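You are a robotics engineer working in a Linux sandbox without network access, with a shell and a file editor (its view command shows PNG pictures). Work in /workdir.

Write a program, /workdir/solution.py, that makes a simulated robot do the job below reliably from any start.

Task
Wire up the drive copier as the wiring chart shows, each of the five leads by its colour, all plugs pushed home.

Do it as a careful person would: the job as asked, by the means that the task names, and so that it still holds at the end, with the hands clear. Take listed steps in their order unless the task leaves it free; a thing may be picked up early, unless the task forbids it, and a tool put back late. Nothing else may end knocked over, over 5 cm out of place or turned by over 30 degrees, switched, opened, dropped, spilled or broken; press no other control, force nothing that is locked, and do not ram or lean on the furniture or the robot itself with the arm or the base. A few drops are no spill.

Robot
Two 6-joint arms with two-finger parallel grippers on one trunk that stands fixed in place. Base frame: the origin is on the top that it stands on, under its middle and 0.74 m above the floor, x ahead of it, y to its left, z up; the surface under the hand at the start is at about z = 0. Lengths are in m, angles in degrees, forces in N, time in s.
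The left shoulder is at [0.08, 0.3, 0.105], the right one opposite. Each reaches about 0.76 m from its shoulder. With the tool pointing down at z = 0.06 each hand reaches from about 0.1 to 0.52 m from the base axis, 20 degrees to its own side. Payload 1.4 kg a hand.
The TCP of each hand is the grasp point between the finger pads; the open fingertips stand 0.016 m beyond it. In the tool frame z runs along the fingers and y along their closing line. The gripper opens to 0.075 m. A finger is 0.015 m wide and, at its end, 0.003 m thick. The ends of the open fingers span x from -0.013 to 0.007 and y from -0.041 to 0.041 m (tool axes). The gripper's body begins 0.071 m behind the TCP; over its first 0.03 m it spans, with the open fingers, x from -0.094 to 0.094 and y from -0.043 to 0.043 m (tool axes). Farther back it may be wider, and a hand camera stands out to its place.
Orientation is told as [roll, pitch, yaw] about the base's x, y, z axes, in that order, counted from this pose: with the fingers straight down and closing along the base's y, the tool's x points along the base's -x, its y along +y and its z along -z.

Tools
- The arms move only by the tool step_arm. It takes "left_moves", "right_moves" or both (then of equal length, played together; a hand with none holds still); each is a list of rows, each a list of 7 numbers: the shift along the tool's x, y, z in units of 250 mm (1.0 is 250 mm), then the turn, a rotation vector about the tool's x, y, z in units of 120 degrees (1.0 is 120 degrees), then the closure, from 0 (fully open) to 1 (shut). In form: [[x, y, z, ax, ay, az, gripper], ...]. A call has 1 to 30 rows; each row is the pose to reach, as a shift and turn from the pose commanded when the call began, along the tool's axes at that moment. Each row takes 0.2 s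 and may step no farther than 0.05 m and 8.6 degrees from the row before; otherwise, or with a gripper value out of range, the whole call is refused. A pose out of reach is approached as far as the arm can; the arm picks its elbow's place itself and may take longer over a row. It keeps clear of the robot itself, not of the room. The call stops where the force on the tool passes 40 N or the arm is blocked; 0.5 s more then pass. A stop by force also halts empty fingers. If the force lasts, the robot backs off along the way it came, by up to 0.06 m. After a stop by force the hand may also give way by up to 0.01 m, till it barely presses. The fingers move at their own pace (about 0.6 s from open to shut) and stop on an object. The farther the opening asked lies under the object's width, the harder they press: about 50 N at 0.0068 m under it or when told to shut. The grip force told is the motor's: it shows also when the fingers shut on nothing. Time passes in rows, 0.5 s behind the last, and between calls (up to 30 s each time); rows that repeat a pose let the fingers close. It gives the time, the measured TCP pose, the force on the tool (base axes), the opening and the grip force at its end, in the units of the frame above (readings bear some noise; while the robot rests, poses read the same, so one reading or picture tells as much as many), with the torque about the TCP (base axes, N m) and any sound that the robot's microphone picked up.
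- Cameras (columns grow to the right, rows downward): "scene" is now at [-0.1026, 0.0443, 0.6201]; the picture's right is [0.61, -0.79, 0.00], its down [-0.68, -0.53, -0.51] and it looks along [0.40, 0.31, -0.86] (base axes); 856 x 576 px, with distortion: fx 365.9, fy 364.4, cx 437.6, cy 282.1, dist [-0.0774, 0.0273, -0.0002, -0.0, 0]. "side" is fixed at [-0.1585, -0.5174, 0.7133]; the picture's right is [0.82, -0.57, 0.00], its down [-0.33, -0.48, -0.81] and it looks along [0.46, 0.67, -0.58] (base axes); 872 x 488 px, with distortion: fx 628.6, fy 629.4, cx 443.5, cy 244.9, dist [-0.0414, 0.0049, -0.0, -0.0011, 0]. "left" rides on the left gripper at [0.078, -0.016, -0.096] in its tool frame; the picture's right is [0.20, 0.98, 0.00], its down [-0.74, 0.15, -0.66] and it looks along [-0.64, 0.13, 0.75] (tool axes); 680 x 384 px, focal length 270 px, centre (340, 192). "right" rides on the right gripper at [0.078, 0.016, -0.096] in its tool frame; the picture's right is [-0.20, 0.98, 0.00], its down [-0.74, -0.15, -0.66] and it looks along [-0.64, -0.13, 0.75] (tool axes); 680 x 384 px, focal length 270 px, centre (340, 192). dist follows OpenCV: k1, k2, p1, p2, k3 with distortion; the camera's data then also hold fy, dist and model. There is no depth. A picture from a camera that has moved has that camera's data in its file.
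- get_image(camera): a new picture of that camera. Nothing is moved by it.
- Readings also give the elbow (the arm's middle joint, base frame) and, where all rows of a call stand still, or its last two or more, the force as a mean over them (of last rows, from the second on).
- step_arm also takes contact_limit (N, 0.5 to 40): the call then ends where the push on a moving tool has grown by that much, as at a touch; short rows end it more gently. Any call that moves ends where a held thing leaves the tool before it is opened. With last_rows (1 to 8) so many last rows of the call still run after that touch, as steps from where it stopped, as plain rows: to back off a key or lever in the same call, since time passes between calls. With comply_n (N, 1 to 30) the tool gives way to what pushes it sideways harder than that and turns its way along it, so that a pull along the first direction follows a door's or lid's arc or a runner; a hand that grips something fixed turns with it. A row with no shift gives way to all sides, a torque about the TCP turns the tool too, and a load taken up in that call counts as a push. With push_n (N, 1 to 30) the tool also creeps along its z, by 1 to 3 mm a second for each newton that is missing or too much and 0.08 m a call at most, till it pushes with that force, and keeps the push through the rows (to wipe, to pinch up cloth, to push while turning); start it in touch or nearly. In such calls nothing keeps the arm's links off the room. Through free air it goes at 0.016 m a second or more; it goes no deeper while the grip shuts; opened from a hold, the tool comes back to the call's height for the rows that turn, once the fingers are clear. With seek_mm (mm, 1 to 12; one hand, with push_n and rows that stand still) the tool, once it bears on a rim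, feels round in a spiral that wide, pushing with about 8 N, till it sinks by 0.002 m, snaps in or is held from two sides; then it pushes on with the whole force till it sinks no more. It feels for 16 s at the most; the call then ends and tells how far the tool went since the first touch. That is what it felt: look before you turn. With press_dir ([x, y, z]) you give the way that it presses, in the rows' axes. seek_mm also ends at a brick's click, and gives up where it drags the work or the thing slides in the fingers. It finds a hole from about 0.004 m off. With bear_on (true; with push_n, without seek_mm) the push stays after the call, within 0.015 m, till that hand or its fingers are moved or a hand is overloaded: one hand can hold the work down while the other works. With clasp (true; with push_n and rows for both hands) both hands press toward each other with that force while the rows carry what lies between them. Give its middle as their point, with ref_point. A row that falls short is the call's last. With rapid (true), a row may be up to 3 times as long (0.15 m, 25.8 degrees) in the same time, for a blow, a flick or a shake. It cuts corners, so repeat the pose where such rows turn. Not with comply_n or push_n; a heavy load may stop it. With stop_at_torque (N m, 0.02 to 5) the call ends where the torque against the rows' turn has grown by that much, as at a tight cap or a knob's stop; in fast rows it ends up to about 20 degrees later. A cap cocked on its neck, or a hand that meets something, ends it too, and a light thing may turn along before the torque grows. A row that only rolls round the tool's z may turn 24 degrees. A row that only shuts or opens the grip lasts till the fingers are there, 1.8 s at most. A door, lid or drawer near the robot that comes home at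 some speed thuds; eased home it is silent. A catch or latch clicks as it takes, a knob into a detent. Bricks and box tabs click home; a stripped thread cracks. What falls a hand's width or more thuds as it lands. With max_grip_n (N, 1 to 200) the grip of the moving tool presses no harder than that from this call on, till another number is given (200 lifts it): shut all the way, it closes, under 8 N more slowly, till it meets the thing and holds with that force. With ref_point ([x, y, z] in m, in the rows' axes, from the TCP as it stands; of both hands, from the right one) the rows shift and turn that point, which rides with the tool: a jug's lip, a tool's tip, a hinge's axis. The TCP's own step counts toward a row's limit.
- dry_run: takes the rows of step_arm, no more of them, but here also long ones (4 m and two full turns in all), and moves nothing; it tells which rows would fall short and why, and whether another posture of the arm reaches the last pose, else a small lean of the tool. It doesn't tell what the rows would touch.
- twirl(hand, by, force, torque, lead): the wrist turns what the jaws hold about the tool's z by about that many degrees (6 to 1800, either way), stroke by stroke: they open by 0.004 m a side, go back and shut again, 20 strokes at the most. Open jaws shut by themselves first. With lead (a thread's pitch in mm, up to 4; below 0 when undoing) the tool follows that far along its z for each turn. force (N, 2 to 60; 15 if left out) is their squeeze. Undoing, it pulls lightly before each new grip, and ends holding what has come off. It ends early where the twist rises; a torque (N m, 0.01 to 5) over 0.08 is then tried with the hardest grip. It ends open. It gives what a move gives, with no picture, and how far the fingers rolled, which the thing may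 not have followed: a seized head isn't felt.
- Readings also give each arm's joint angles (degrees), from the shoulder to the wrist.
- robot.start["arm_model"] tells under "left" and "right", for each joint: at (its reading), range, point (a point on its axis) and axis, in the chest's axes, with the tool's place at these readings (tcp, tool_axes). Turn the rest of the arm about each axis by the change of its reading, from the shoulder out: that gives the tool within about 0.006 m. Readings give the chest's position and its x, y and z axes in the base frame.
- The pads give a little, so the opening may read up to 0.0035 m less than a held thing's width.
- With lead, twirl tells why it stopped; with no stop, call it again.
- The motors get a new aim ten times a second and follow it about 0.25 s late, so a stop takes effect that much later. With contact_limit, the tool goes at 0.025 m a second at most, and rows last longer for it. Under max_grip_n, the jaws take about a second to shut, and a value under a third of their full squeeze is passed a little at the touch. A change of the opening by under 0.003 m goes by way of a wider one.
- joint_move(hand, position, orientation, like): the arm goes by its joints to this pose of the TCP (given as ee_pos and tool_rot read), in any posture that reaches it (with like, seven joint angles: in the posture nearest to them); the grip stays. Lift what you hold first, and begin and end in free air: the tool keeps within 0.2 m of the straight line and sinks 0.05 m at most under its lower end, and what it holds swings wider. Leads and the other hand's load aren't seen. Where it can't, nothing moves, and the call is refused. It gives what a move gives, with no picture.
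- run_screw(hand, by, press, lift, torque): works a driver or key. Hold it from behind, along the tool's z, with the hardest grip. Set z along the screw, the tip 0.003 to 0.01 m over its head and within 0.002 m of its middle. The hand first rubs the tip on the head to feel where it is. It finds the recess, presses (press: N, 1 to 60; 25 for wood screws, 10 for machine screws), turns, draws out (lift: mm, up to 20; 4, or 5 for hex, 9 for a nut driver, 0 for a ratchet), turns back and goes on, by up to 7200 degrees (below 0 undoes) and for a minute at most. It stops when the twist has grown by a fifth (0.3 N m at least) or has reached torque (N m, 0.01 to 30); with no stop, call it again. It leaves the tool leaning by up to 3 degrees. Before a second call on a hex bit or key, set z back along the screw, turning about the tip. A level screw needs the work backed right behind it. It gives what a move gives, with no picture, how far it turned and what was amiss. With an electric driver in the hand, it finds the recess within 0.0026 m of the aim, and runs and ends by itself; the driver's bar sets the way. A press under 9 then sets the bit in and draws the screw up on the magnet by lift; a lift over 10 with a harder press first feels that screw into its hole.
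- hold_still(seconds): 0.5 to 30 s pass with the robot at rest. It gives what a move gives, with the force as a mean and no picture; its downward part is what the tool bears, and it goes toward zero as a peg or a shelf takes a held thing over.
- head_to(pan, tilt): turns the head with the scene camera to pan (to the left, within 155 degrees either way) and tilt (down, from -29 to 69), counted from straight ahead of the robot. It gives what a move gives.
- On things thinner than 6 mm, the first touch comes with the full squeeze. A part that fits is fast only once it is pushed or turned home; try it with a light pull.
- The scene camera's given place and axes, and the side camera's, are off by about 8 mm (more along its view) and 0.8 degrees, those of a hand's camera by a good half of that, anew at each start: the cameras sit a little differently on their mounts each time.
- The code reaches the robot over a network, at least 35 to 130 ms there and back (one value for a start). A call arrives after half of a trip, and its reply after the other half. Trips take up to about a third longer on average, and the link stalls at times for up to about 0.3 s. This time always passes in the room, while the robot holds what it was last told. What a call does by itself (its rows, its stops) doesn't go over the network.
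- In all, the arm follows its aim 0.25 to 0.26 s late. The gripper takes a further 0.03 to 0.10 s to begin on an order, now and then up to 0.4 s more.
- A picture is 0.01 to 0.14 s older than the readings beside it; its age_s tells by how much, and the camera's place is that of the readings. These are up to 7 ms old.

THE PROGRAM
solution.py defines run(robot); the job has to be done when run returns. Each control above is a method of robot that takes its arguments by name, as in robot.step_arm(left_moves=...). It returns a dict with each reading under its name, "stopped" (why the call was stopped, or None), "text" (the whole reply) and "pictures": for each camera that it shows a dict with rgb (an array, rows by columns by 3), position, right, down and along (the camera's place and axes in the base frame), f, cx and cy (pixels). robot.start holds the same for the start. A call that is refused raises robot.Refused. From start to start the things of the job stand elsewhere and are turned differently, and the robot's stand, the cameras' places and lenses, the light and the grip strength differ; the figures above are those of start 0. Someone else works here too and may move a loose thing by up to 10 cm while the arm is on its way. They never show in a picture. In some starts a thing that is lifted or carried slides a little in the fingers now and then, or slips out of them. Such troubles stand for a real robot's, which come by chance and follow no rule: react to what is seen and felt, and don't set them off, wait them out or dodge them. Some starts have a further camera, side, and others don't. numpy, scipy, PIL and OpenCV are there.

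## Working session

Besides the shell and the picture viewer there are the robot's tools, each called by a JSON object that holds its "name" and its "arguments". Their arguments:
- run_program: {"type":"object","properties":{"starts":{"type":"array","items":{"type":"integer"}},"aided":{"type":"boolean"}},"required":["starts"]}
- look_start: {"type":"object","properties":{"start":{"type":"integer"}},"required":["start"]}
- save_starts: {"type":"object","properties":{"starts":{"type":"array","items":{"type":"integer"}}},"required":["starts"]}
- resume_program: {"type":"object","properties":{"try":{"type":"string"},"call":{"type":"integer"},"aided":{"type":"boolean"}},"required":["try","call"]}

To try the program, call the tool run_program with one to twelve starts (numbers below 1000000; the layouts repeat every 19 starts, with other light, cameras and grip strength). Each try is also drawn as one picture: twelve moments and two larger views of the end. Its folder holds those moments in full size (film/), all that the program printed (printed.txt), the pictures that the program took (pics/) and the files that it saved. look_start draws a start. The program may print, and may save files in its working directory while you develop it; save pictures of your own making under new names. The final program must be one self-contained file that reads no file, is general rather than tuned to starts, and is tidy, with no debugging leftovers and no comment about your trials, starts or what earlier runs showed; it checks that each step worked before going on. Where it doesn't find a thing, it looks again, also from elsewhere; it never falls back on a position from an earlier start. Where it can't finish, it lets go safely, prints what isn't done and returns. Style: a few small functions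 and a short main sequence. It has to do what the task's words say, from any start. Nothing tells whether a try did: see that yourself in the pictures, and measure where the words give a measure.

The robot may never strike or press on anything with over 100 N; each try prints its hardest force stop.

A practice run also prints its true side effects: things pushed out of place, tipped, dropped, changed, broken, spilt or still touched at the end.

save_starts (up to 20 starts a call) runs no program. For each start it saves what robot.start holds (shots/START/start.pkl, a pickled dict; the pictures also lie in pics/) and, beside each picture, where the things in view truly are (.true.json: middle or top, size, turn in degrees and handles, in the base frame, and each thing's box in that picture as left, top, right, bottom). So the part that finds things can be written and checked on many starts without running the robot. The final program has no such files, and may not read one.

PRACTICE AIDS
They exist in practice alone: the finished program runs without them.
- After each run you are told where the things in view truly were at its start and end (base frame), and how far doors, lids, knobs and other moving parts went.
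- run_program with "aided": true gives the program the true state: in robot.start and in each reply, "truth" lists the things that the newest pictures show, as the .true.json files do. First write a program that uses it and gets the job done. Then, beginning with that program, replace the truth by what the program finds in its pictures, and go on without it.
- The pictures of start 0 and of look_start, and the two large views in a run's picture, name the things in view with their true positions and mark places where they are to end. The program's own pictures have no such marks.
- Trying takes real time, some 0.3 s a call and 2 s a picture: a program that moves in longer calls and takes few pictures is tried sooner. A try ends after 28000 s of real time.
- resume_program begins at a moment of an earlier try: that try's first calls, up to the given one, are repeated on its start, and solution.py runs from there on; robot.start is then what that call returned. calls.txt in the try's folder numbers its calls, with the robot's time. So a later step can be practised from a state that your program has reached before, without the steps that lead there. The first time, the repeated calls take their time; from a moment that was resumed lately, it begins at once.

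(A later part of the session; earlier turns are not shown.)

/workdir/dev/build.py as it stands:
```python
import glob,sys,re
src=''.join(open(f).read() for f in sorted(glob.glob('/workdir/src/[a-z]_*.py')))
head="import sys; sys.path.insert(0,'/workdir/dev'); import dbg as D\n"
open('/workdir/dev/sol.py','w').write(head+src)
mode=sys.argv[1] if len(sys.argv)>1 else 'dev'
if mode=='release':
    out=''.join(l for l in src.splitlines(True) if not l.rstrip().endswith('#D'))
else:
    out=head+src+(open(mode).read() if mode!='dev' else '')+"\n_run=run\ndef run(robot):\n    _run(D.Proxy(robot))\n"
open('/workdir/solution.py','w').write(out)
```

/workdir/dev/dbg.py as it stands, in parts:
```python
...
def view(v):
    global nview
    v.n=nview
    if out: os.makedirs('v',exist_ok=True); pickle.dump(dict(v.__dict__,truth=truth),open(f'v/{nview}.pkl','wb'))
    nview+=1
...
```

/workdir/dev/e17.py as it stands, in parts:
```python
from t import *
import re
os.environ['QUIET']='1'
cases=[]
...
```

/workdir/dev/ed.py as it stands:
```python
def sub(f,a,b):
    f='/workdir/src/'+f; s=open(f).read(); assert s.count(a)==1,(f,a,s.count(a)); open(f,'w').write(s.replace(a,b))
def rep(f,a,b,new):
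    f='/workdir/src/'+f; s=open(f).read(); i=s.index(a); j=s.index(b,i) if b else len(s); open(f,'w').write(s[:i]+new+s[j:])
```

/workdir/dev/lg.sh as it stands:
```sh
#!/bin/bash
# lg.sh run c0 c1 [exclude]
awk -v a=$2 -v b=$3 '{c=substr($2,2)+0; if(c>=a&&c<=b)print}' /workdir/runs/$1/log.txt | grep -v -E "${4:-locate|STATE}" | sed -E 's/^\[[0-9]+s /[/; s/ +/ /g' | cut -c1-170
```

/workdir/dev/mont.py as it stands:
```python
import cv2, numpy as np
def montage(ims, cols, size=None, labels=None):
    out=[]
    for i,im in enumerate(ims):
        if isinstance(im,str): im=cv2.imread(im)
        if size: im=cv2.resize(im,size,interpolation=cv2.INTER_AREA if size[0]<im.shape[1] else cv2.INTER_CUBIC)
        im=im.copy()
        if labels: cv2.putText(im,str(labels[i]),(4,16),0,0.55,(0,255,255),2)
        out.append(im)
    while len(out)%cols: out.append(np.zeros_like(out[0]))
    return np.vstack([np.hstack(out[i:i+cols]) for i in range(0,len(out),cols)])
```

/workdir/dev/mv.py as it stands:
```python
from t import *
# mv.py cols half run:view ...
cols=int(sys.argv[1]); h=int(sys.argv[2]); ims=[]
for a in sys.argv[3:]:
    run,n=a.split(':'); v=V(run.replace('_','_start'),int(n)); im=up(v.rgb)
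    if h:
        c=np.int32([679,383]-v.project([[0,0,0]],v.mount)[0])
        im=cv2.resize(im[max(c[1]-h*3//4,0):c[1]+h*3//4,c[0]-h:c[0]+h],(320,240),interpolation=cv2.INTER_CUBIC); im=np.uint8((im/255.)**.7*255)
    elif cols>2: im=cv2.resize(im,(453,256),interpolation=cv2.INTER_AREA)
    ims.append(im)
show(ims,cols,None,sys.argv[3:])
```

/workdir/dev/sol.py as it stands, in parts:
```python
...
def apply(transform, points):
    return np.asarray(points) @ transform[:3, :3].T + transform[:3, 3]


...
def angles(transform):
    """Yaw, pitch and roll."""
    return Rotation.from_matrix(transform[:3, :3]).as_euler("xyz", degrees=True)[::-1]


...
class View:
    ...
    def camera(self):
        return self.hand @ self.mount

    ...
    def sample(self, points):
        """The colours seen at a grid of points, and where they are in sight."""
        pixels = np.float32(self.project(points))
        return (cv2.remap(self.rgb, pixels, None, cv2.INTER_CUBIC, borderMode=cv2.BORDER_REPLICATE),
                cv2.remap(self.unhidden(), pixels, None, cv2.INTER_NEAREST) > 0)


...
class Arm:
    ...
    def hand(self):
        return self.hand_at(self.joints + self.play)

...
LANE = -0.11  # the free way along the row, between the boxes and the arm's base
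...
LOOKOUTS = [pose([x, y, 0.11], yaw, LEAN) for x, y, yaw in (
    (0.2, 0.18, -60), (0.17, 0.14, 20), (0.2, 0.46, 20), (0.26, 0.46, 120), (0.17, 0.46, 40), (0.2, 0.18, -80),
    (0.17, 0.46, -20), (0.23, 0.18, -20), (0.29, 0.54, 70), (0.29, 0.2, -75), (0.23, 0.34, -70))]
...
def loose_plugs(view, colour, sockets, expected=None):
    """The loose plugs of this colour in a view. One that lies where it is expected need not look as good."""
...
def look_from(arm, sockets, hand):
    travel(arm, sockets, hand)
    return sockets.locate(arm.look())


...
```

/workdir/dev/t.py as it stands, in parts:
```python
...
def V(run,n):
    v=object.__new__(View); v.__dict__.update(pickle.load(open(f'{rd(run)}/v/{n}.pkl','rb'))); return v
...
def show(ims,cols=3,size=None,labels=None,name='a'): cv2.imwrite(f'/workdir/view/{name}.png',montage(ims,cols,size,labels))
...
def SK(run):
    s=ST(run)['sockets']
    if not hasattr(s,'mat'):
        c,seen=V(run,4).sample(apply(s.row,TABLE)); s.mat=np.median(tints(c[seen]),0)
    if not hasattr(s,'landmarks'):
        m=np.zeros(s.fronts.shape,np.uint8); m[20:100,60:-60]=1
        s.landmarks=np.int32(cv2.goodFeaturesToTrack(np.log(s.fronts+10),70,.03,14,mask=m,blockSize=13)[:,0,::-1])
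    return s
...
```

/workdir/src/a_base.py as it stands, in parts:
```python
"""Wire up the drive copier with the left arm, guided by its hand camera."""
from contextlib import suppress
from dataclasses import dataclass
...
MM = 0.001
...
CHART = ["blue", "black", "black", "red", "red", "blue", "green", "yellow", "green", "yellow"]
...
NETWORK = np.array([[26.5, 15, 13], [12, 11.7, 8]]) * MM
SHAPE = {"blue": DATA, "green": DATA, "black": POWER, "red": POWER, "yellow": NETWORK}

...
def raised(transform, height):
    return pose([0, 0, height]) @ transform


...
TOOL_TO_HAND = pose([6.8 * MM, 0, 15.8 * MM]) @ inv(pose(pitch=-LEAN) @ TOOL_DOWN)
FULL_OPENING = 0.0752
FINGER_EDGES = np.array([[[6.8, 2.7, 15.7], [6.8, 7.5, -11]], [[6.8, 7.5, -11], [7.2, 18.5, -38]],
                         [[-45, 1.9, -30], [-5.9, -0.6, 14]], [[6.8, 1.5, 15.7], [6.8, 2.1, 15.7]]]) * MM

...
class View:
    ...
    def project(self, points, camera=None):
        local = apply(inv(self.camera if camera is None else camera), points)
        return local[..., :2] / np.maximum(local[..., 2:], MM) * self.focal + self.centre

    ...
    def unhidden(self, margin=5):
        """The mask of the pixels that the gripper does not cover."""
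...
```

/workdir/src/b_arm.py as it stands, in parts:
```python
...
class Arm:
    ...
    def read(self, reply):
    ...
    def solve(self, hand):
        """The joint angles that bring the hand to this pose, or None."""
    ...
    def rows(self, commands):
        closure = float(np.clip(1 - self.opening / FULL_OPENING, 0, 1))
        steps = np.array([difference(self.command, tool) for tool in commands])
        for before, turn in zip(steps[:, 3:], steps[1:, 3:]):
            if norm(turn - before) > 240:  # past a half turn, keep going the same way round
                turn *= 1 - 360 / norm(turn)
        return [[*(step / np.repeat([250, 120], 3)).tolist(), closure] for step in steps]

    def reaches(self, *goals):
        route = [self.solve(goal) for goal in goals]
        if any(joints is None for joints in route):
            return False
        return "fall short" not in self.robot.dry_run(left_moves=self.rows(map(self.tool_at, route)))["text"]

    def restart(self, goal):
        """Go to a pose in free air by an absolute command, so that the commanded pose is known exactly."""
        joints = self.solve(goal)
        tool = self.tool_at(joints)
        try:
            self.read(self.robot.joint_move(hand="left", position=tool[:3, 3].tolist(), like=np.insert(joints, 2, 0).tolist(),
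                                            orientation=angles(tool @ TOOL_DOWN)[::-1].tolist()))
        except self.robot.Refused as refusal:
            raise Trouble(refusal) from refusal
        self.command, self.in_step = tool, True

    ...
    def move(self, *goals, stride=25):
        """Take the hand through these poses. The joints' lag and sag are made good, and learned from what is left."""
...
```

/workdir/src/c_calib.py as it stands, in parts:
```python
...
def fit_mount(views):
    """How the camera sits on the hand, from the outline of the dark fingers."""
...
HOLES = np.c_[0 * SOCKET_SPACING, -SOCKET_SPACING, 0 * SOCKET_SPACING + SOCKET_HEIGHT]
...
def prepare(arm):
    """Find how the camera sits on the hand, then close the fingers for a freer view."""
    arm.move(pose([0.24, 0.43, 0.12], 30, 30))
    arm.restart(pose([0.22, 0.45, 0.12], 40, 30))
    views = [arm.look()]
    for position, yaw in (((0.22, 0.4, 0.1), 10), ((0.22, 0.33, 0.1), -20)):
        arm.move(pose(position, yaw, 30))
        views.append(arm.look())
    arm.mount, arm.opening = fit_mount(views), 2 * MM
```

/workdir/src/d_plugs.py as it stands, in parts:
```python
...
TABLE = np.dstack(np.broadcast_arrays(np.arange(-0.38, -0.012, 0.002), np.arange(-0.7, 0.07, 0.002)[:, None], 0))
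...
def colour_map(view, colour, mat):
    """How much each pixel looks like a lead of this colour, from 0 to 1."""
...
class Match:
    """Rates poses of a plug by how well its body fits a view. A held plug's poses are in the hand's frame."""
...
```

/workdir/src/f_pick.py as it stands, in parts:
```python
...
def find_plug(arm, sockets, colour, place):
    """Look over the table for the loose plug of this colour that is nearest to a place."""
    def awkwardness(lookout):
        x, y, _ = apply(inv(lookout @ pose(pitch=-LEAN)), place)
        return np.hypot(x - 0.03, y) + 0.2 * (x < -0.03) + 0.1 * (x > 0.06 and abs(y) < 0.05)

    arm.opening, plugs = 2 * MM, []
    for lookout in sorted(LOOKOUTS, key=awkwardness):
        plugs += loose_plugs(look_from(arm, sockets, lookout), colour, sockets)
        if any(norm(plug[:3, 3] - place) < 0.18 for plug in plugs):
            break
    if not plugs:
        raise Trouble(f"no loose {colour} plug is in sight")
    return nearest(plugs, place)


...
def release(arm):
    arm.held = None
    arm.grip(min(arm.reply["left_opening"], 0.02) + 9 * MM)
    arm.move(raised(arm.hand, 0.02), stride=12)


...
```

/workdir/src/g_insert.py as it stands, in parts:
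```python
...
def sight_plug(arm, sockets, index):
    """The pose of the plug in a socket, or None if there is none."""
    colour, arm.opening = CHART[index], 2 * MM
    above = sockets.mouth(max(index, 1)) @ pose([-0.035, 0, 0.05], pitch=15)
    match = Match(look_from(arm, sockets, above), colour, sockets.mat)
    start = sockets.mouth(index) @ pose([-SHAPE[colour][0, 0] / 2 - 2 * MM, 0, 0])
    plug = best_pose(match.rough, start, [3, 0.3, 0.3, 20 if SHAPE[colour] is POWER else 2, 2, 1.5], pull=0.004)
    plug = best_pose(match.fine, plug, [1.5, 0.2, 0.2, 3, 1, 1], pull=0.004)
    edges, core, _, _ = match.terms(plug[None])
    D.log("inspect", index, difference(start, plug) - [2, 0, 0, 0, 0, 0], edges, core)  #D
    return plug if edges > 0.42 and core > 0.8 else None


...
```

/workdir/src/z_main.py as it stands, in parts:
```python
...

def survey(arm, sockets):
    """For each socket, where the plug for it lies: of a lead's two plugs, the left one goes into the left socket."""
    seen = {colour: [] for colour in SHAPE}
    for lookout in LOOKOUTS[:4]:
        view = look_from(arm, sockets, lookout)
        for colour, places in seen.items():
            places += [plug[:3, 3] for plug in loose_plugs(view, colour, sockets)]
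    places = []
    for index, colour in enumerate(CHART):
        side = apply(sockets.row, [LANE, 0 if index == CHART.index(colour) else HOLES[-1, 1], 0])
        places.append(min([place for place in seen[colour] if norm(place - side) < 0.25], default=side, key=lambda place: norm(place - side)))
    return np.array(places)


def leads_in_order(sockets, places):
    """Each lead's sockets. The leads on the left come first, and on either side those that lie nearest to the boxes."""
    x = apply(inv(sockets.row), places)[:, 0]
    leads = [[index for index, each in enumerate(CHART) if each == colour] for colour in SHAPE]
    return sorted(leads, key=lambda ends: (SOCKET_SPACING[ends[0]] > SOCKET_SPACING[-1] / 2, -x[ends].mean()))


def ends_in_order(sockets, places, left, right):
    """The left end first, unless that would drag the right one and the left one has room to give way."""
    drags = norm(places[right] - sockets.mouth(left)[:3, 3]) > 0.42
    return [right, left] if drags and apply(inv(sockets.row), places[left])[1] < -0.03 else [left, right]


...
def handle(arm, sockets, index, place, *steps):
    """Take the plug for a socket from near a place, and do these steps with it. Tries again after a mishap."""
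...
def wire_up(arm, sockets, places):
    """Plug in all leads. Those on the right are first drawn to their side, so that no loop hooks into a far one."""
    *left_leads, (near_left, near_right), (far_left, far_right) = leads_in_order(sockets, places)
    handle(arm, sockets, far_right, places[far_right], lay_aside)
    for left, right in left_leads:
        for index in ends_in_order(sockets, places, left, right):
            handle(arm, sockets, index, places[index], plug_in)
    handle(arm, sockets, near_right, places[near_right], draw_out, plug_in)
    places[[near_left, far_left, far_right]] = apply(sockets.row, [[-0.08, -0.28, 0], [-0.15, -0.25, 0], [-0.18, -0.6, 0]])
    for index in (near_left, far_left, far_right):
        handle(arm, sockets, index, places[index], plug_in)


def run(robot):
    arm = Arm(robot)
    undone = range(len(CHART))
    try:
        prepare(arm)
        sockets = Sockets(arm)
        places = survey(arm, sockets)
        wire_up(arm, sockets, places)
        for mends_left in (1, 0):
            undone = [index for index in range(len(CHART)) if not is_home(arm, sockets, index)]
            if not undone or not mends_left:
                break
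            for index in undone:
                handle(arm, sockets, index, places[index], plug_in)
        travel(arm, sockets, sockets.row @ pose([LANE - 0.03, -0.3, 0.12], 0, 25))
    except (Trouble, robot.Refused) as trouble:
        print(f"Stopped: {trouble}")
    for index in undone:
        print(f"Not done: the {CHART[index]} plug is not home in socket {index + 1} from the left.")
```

```bash
cd /workdir && dev/lg.sh 025_start24 146 200 'locate|STATE' | head -30; sed -n '/^146 /,/^200 /p' runs/025_start24/replies.txt | cut -c1-250 | tail -26 | head -8; dev/lg.sh 025_start24 600 800 'locate|STATE|approach|held|pressed|pushed|inspect| at ' | tail -40
```

```text
[c146 v35] ========= 0 blue [0.35 0.48 0.53 0.48 0.35 0.38] [ 0.04 -0.04 -0.08 -0.04 -0.06 0.12]
[c149 v36] spot blue []
[c152 v37] spot blue []
[c155 v38] spot blue [(2.39, 98.0, 552.0, 5.0, 102)]
[c158 v39] spot blue [(2.43, 100.0, 554.0, 5.0, 102)]
[c161 v40] spot blue []
[c164 v41] spot blue [(2.46, 183.0, 166.0, 5.0, -77)]
[c167 v42] spot blue [(2.47, 184.0, 163.0, 5.0, -79)]
[c170 v43] spot blue [(2.26, 184.0, 164.0, 5.0, -78)]
[c173 v44] spot blue []
[c176 v45] spot blue [(2.48, 185.0, 165.0, 5.0, -77)]
[c179 v46] spot blue [(2.47, 185.0, 164.0, 5.0, -76)]
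[c199 v46] TROUBLE the plug is out of reach
172 209.9 step_arm {'left_moves': 10} [0.2515, 0.1658, 0.126] [-0.9, -4.9, -18.5] [0.8, -0.6, 0.5] 0.0013 0.0 [32.6, -3.7, 0.0, 107.3, 71.4, 90.3, 14.1] []
174 209.9 dry_run {'left_moves': 5} None None None None None None ['every row is in reach']
175 212.5 step_arm {'left_moves': 8} [0.215, 0.1604, 0.1262] [1.3, -5.0, -57.5] [0.4, -0.2, 0.0] 0.0013 0.1 [44.8, -9.4, 0.0, 112.2, 71.9, 90.1, -12.7] []
177 212.5 dry_run {'left_moves': 4} None None None None None None ['every row is in reach']
178 214.9 step_arm {'left_moves': 6} [0.2126, 0.1607, 0.1273] [2.8, -4.4, -77.6] [-0.1, 0.5, -0.5] 0.0013 0.1 [48.5, -10.9, 0.0, 113.4, 72.4, 90.3, -29.0] []
180 214.9 dry_run {'left_moves': 4} None None None None None None ['left hand would fall short: row 1, 2, 3, 4 (row 1: joint 4 at its end (1 is at the shoulder); short by 0.309 m and 134.0 degrees; another posture of the arm reaches the last pose)']
181 214.9 dry_run {'left_moves': 4} None None None None None None ['left hand would fall short: row 1, 2, 3, 4 (row 1: joint 4 at its end (1 is at the shoulder); short by 0.307 m and 125.0 degrees; another posture of the arm reaches the last pose)']
182 214.9 dry_run {'left_moves': 4} None None None None None None ["left hand would fall short: row 1, 2, 3, 4 (row 1: the arm would meet the robot's body; short by 0.309 m and 128.0 degrees; another posture of the arm reaches the last pose)"]
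[c615 v135] !! ['heard: snap']
[c617 v135] ========= 8 green [0.3 0.45 0.6 0.65 0.34 0.39] [ 0.07 -0.22 -0.22 0.03 0.01 0.09]
[c620 v136] spot green [(2.5, 211.0, 42.0, 5.0, -101), (1.49, 263.0, 264.0, 5.0, -125), (1.64, 250.0, 235.0, 5.0, -124)]
[c621 v136] grasp 0 0 0
[c625 v137] spot green [(2.52, 213.0, 42.0, 5.0, -100)]
[c626 v137] grasp 0 0 0
[c629 v137] gripped 1.1
[c637 v139] hold [ 1.13 0.16 0.01 0. -2.38 -0. ] (385,359,26|-90,91,h10) (349,251,27|-91,91,h12)
[c642 v141] !! ['heard: snap']
[c674 v151] ========= 0 blue [0.3 0.45 0.57 0.61 0.34 0.4 ] [ 0.09 -0.13 -0.25 0.06 0.02 0.08]
[c677 v152] spot blue []
[c680 v153] spot blue [(2.36, 80.0, 614.0, 5.0, 154)]
[c683 v154] spot blue [(2.47, 78.0, 613.0, 5.0, 153)]
[c686 v155] spot blue [(2.49, 80.0, 615.0, 5.0, 154)]
[c689 v156] spot blue []
[c692 v157] spot blue [(1.57, 308.0, 432.0, 5.0, -19)]
[c695 v158] spot blue []
[c698 v159] spot blue []
[c701 v160] spot blue [(1.46, 311.0, 424.0, 5.0, 162)]
[c704 v161] spot blue []
[c707 v162] spot blue []
[c716 v162] grasp 180 35 0
[c720 v163] spot blue [(2.48, 84.0, 611.0, 5.0, 153)]
[c721 v163] grasp 0 0 0
[c726 v163] gripped 1.4
[c734 v165] hold [ 2.34 0.08 5.5 -0. -0.02 0. ] (353,617,31|-88,91,h12) (385,397,26|-90,91,h11)
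[c739 v167] !! ['heard: snap']
```

```bash
cd /workdir && dev/lg.sh 025_start24 29 40 'locate|STATE' | grep -E "blue"; cd dev; python3 - <<'E'
from t import *
for k in (14,15,16,17,36,37,38,39,40):
    v=V('025_start24',k); print(k,v.hand[:3,3].round(3),angles(v.hand).round())
E
python3 mv.py 2 0 025_24:17 025_24:39
```

```text
[c31 v14] spot blue [(2.49, 185.0, 164.0, 5.0, -77)]
[c34 v15] spot blue [(2.52, 183.0, 166.0, 5.0, -78)]
[c37 v16] spot blue []
[c40 v17] spot blue []
14 [0.2  0.18 0.11] [-60.  35.  -0.]
15 [0.17 0.14 0.11] [20. 35.  0.]
16 [0.2  0.46 0.11] [20. 35. -0.]
17 [0.26 0.46 0.11] [120.  35.   0.]
36 [0.26 0.46 0.11] [119.  34.  -0.]
37 [0.2  0.46 0.11] [21. 35.  0.]
38 [0.29 0.54 0.11] [69. 35. -0.]
39 [0.17 0.46 0.11] [40. 35.  0.]
40 [0.17 0.46 0.11] [-19.  35.  -0.]
```

View /workdir/view/a.png

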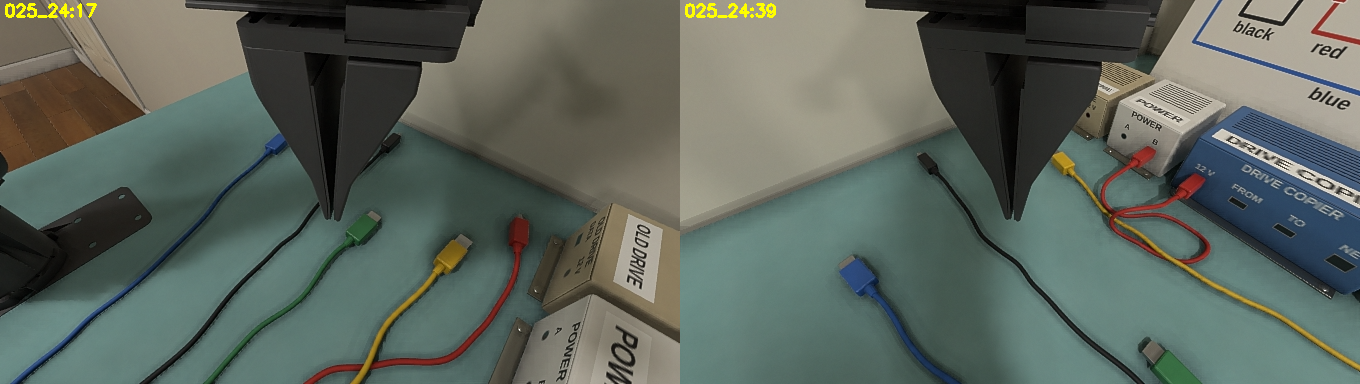

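```bash
cd /workdir/dev; cat > e21.py <<'E'
from t import *
ims=[];L=[];done=set()
G=np.dstack(np.broadcast_arrays(np.arange(-0.01,-0.31,-0.0008)[:,None], np.arange(0.05,-0.56,-0.0008), 0.002))
for run in sorted(glob.glob('/workdir/runs/0[12]*'),reverse=True):
    n=int(run.split('start')[1])%19
    if n in done or n not in eval(sys.argv[1]) or not os.path.exists(run+'/v/40.pkl') or run<'/workdir/runs/017': continue
    done.add(n); S=SK(run); best=0;pic=0
    for k in range(14,18):
        v=V(run,k)
        col,seen=v.sample(apply(S.row,G)); w=seen/norm(apply(S.row,G)-v.camera[:3,3],axis=2); pic=np.where((w>best)[...,None],col,pic); best=np.maximum(best,w)
    ims.append(np.uint8((np.uint8(pic)[...,::-1]/255)**.75*255)); L.append(str(n))
show(ims,2,None,L)
E
python3 e21.py 8,11,14,16,17,9
```

```text
(no output)
```

View /workdir/view/a.png

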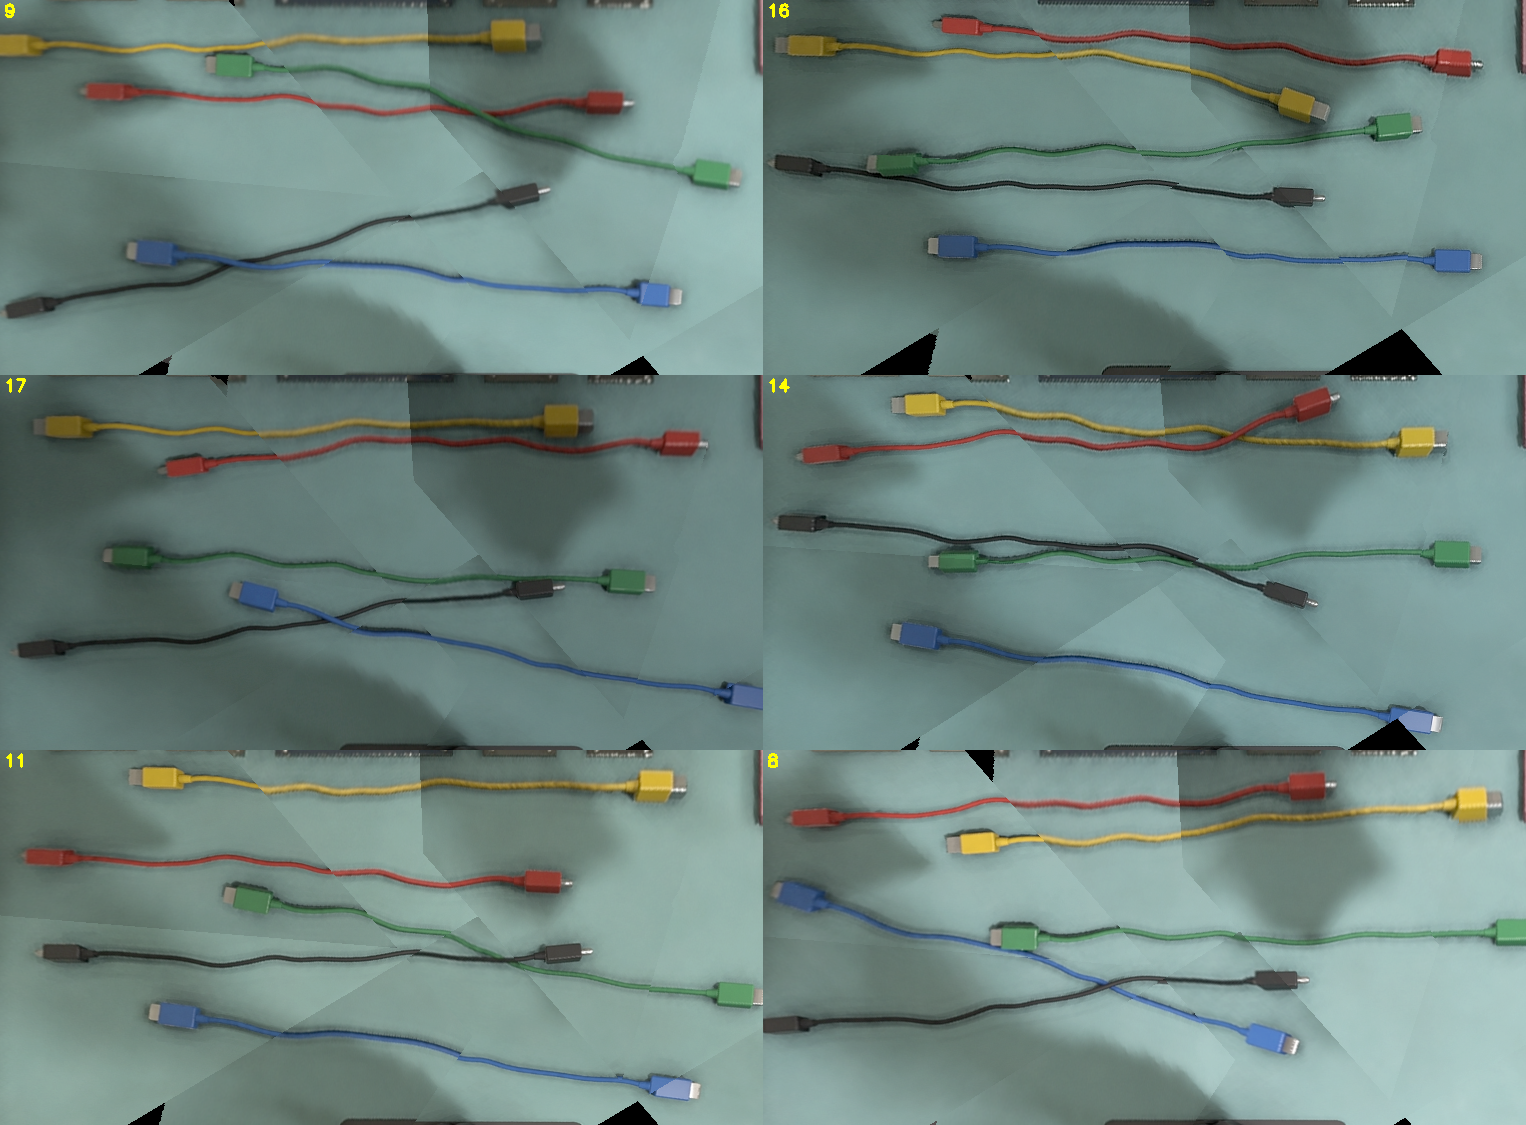

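```bash
cd /workdir/dev; cp -r ../src ../src_bak2; python3 - <<'E'
from ed import *
sub('a_base.py','from contextlib import suppress','import re\nfrom contextlib import suppress')
sub('a_base.py','FULL_OPENING = 0.0752\n','FULL_OPENING = 0.0752\nAJAR = 7 * MM  # an opening that leaves the view free and pinches no cable\n')
sub('c_calib.py','fit_mount(views), 2 * MM','fit_mount(views), AJAR')
sub('f_pick.py','arm.opening, plugs = 2 * MM, []','arm.opening, plugs = AJAR, []')
sub('g_insert.py','CHART[index], 2 * MM','CHART[index], AJAR')
rep('b_arm.py','    def reaches','    def restart','''    def reaches(self, *goals):
        """Whether the hand can go through these poses, however it gets to the first."""
        route = [self.solve(goal) for goal in goals]
        if any(joints is None for joints in route):
            return False
        lead_in = list(np.linspace(self.joints, route[0], 5)[1:-1])
        verdict = self.robot.dry_run(left_moves=self.rows(map(self.tool_at, lead_in + route)))["text"]
        return all(int(row) <= len(lead_in) for row in re.findall(r"\\d+", verdict.split("(")[0]))

''')
sub('f_pick.py','''    arm.move(raised(arm.hand, 0.02), stride=12)
''','''    arm.move(raised(arm.hand, 0.02), raised(arm.hand, 0.05), stride=12)
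''')
s=open('/workdir/src/d_plugs.py').read()
s=s.rstrip('\n')+'''


def overlaps(view, sockets):
    """For each pair of colours, how much the first lead fills gaps in the second, and so lies on top of it."""
    table = apply(sockets.row, TABLE[TABLE[:, 0, 1] > HOLES[-1, 1], :-8])
    pixels, near = np.float32(view.project(table)), norm(table - view.camera[:3, 3], axis=2) < 0.42
    leads = [Match.read(colour_map(view, colour, sockets.mat) * view.unhidden(), pixels) * near for colour in SHAPE]
    lines = [cv2.line(np.zeros((31, 31), np.uint8), (15 - slant, 0), (15 + slant, 30), 1) for slant in range(-8, 9)]
    gaps = [np.max([cv2.morphologyEx(lead, cv2.MORPH_CLOSE, line) for line in lines], 0) - lead for lead in leads]
    return np.einsum("ayx,byx->ab", leads, gaps)


'''
open('/workdir/src/d_plugs.py','w').write(s)
E
python3 build.py; cat > e22.py <<'E'
from t import *
C=list(SHAPE)
for run in sorted(glob.glob('/workdir/runs/0[12]*'),key=lambda r:int(r.split('start')[1])%19):
    n=int(run.split('start')[1])%19
    if not os.path.exists(run+'/v/40.pkl') or run<'/workdir/runs/017' or 'mount' not in open(run+'/log.txt').read(): continue
    S=SK(run); over=sum(overlaps(V(run,k),S) for k in range(14,18)); net=over-over.T
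    print(n,run[-11:],[(C[a][:3]+'>'+C[b][:3],round(over[a,b]),round(over[b,a])) for a in range(5) for b in range(5) if net[a,b]>3])
E
python3 e22.py; grep -h dry_run ../runs/02*/replies.txt | grep -o "\['.*" | sed -E 's/\(.*//' | sort | uniq -c | sort -rn | head -30
```

```text
0 019_start19 [('blu>bla', 10, 2), ('bla>gre', 81, 33), ('red>gre', 31, 20), ('red>bla', 530, 152), ('yel>gre', 161, 28), ('yel>bla', 68, 2), ('yel>red', 12, 2)]
0 /017_start0 [('blu>bla', 15, 8), ('bla>gre', 121, 34), ('red>gre', 97, 15), ('red>bla', 606, 160), ('yel>gre', 395, 96), ('yel>bla', 88, 4), ('yel>red', 32, 6)]
1 025_start20 [('blu>bla', 19, 0), ('bla>gre', 168, 119), ('red>gre', 120, 75), ('red>bla', 819, 194), ('yel>gre', 230, 49)]
2 025_start21 [('blu>gre', 22, 0), ('blu>bla', 63, 1), ('bla>gre', 84, 17), ('red>gre', 112, 1), ('red>bla', 782, 177), ('red>yel', 51, 28), ('yel>gre', 105, 20), ('yel>bla', 123, 30)]
3 024_start22 [('blu>gre', 15, 0), ('bla>blu', 9, 5), ('bla>gre', 162, 75), ('red>gre', 112, 4), ('red>bla', 741, 162), ('yel>gre', 210, 36), ('yel>bla', 34, 2)]
4 /024_start4 [('blu>gre', 16, 0), ('blu>bla', 57, 2), ('bla>gre', 62, 52), ('red>gre', 45, 33), ('red>bla', 676, 155), ('yel>gre', 135, 31), ('yel>bla', 124, 23), ('yel>red', 16, 0)]
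4 /025_start4 [('blu>gre', 18, 0), ('blu>bla', 50, 1), ('red>gre', 44, 33), ('red>bla', 655, 154), ('yel>gre', 149, 34), ('yel>bla', 130, 22), ('yel>red', 17, 1)]
5 /017_start5 [('blu>gre', 32, 2), ('bla>gre', 139, 55), ('red>gre', 88, 45), ('red>bla', 620, 154), ('yel>gre', 571, 151), ('yel>bla', 21, 2), ('yel>red', 15, 2)]
5 025_start24 [('blu>gre', 24, 0), ('bla>gre', 112, 45), ('red>gre', 56, 13), ('red>bla', 556, 110), ('yel>gre', 326, 84), ('yel>bla', 15, 2), ('yel>red', 7, 2)]
7 024_start26 [('gre>bla', 159, 153), ('red>gre', 86, 34), ('red>bla', 845, 203), ('yel>gre', 252, 78), ('yel>bla', 150, 22)]
8 019_start27 [('blu>gre', 35, 31), ('bla>blu', 22, 9), ('bla>gre', 62, 23), ('red>gre', 34, 1), ('red>bla', 551, 148), ('yel>gre', 107, 20), ('yel>bla', 48, 8)]
8 /017_start8 [('blu>bla', 9, 1), ('bla>gre', 77, 43), ('red>gre', 18, 2), ('red>bla', 818, 261), ('yel>gre', 178, 52), ('yel>bla', 161, 19)]
9 /024_start9 [('blu>bla', 44, 3), ('gre>bla', 106, 71), ('gre>red', 37, 30), ('red>bla', 544, 139), ('yel>gre', 255, 96), ('yel>bla', 147, 85)]
11 019_start30 [('gre>bla', 52, 38), ('red>gre', 20, 1), ('red>bla', 715, 158), ('yel>gre', 143, 47), ('yel>bla', 48, 13)]
11 017_start11 [('bla>gre', 66, 48), ('red>gre', 27, 5), ('red>bla', 700, 152), ('yel>gre', 283, 71), ('yel>bla', 85, 20)]
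11 023_start30 [('gre>bla', 55, 43), ('red>gre', 22, 1), ('red>bla', 741, 161), ('yel>gre', 136, 42), ('yel>bla', 43, 12)]
13 019_start32 [('bla>blu', 18, 0), ('bla>gre', 70, 10), ('red>gre', 7, 0), ('red>bla', 515, 127), ('yel>gre', 103, 21), ('yel>bla', 109, 9)]
13 023_start32 [('bla>blu', 15, 0), ('bla>gre', 53, 8), ('red>gre', 10, 0), ('red>bla', 513, 122), ('yel>gre', 108, 21), ('yel>bla', 104, 8)]
14 019_start33 [('bla>gre', 120, 86), ('red>gre', 47, 3), ('red>bla', 561, 156), ('yel>gre', 166, 32), ('yel>bla', 69, 11)]
14 023_start33 [('bla>gre', 101, 85), ('red>gre', 48, 4), ('red>bla', 557, 142), ('yel>gre', 150, 33), ('yel>bla', 70, 12)]
14 017_start14 [('blu>gre', 8, 0), ('bla>gre', 178, 96), ('red>gre', 108, 15), ('red>bla', 934, 239), ('yel>gre', 259, 55), ('yel>bla', 177, 32)]
15 025_start15 [('blu>gre', 28, 0), ('bla>gre', 200, 128), ('red>gre', 171, 82), ('red>bla', 769, 162), ('yel>gre', 211, 32), ('yel>bla', 28, 3)]
15 024_start15 [('blu>gre', 32, 0), ('bla>gre', 257, 129), ('red>gre', 184, 87), ('red>bla', 740, 157), ('yel>gre', 235, 33), ('yel>bla', 26, 4)]
16 024_start16 [('blu>gre', 14, 0), ('gre>bla', 182, 178), ('red>gre', 35, 19), ('red>bla', 488, 183), ('yel>gre', 383, 190), ('yel>bla', 12, 5)]
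17 023_start36 [('blu>bla', 70, 3), ('bla>gre', 69, 15), ('red>gre', 6, 0), ('red>bla', 491, 128), ('yel>gre', 115, 31), ('yel>bla', 255, 40)]
17 019_start36 [('blu>bla', 80, 3), ('bla>gre', 68, 10), ('red>gre', 4, 0), ('red>bla', 485, 143), ('yel>gre', 105, 27), ('yel>bla', 243, 38)]
17 017_start17 [('blu>bla', 59, 2), ('bla>gre', 56, 17), ('red>gre', 47, 1), ('red>bla', 787, 217), ('yel>gre', 312, 121), ('yel>bla', 338, 41)]
   2671 ['every row is in reach']
     82 ['left hand would fall short: row 1, 2, 3, 4 
      8 ['left hand would fall short: row 14, 15, 16 
      4 ['left hand would fall short: row 14 
      4 ['left hand would fall short: row 13 
```

```bash
cd /workdir/dev; cp ../src_bak2/d_plugs.py ../src/d_plugs.py; python3 - <<'E'
from ed import *
rep('z_main.py','def survey','def leads_in_order','''def survey(arm, sockets):
    """For each socket, where the plug for it lies: of a lead's two plugs, the left one goes into the left socket."""
    seen = {colour: [] for colour in SHAPE}
    for lookout in LOOKOUTS:
        view = look_from(arm, sockets, lookout)
        for colour, places in seen.items():
            places += [plug[:3, 3] for plug in loose_plugs(view, colour, sockets)]
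            places.sort(key=lambda place: -place[1])
        if all(places and norm(places[0] - places[-1]) > LEAD_LENGTH * 0.8 for places in seen.values()):
            break
    middle = apply(sockets.row, [LANE, HOLES[:, 1].mean(), 0])
    return np.array([(seen[colour] or [middle])[-CHART[:index].count(colour)] for index, colour in enumerate(CHART)])


''')
sub('a_base.py','SHAPE = {"blue"','LEAD_LENGTH = 0.4\nSHAPE = {"blue"')
sub('z_main.py','''    handle(arm, sockets, far_right, places[far_right], lay_aside)
    for left, right in left_leads:
        for index in ends_in_order(sockets, places, left, right):
            handle(arm, sockets, index, places[index], plug_in)
''','''    for left, right in left_leads:
        for index in ends_in_order(sockets, places, left, right):
            handle(arm, sockets, index, places[index], plug_in)
    handle(arm, sockets, far_right, places[far_right], lay_aside)
''')
sub('z_main.py','for mends_left in (1, 0)','for mends_left in (2, 1, 0)')
E
cat e17.py e18.py; grep -B1 -h "slid in the" ../runs/02[2-5]*/log.txt | grep hold | cut -c1-150; grep -l "slid in the" ../runs/02[2-5]*/log.txt
```

```text
from t import *
import re
os.environ['QUIET']='1'
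cases=[]
for run in sorted(sum((glob.glob(f'/workdir/runs/{p}') for p in sys.argv[1:]),[])):
    if not glob.glob(run+'/state*') or len(glob.glob(run+'/v/*'))<30: continue
    S=SK(run); st=None; k0=0
    for l in open(run+'/log.txt'):
        m=re.match(r'\[\d+s c(\d+) v(-?\d+)\] (\S+) ?(.*)',l)
        if not m: continue
        c,n,k,r=m.groups()
        if k=='STATE': st=c; k0=0
        if k=='held' and k0<2:
            k0+=1
            s=D.load(f'{run}/state{st}.pkl',vars(sol))
            if 'held' not in s: continue
            i=s['index']; col=CHART[i]; v=S.locate(V(run,int(n)))
            if v.opening<.008: continue
            P=[inv(v.hand)@p for c_,p in TP(v,S.row) if c_==col]; P=[p for p in P if norm(p[:3,3])<.025]
            if P: v.truth=None; cases.append(dict(run=run[14:].replace('start','')+':'+n,i=i,col=col,held=s['held'],true=P[0],v=v,mat=S.mat,first=k0==1))
pickle.dump(cases,open('/tmp/held.pkl','wb')); print(len(cases))
d=np.array([difference(c['held'],c['true']) for c in cases]); print(np.percentile(d,[2,10,50,90,98],axis=0))
print([(c['run'],c['i'],round(x[4])) for c,x in zip(cases,d) if abs(x[4])>6 and c['first']])
from t import *
cases=pickle.load(open('/tmp/held.pkl','rb'))
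def v0(m,h): return best_pose(m.fine,h,[3,.3,2,3,3,.5],pull=.004)
def v1(m,h): return best_pose(m.fine,h,[3,.3,2,0,9,0],pull=.004)
def v2(m,h):
    P=np.array([best_pose(m.fine,h@pose(pitch=p),[3,.3,2,0,4,0],pull=.004,rounds=7) for p in (0,-10,-20,10)])
    return P[(m.fine(P)+[.01,0,0,0]).argmax()]
def v3(m,h):
    r=lambda P: np.dot([1,.6,-.6,0],m.terms(P))
    return best_pose(r,h,[3,.3,2,0,9,0],pull=.004)
def v4(m,h): return best_pose(m.fine,v3(m,h),[2,.3,1,2,2,.5],pull=.004,rounds=8)
def ev(f,cs):
    E=[]
    for c in cs:
        m=Match(c['v'],c['col'],c['mat'],held=True); s=f(m,c['held']); T=tip_of(c['col'])
        E.append(np.r_[((s@T)[:3,3]-(c['true']@T)[:3,3])*1e3,difference(c['held'],s)[4],difference(c['held'],c['true'])[4]])
    return np.array(E)
if __name__=='__main__':
  tp=np.array([difference(c['held'],c['true'])[4] for c in cases]); cs=[c for k,(c,t) in enumerate(zip(cases,tp)) if abs(t)>4 or k%3==0]
  for f in (v0,v1,v2,v3,v4):
    E=ev(f,cs); big=abs(E[:,4])>4; col=np.array([c['col'] for c in cs]); pe=E[:,3]-E[:,4]
    print(f.__name__,'big',[(round(a),round(b)) for a,b in E[big,3:]])
    print('   ',' | '.join(f"{k[:3]} x{E[m,0].mean():.1f}±{E[m,0].std():.1f} z{E[m,2].mean():.1f}±{E[m,2].std():.1f} p{pe[m].mean():.1f}±{pe[m].std():.1f}" for k in SHAPE for m in [(col==k)&~big]))
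[281s c369 v53] hold [  1.7    0.15   2.34  -0.   -12.44  -0.  ] (213,532,6|18,88,h12) (347,396,25|-90,91,h11)
[573s c645 v107] hold [-4.77  0.19  5.21 -0.   17.11 -0.  ] (346,361,31|-90,70,h26) (230,79,5|-158,90,h10)
[1135s c1262 v215] hold [-5.01  0.04  1.88  0.   14.87 -0.  ] (342,523,27|-90,76,h23) (385,581,26|-90,91,h13)
[1224s c1354 v233] hold [-2.62  0.16  3.02 -0.   20.49  0.  ] (342,524,32|-90,68,h29) (385,581,26|-90,91,h13)
../runs/023_start30/log.txt
../runs/023_start33/log.txt
../runs/024_start15/log.txt
../runs/024_start4/log.txt
../runs/024_start9/log.txt
../runs/025_start20/log.txt
```

```bash
cd /workdir && python3 dev/build.py && df -h /workdir | tail -1 && du -sh runs
```

```text
/dev/vda        252G  7.1G   75G   9% /
5.2G	runs
```

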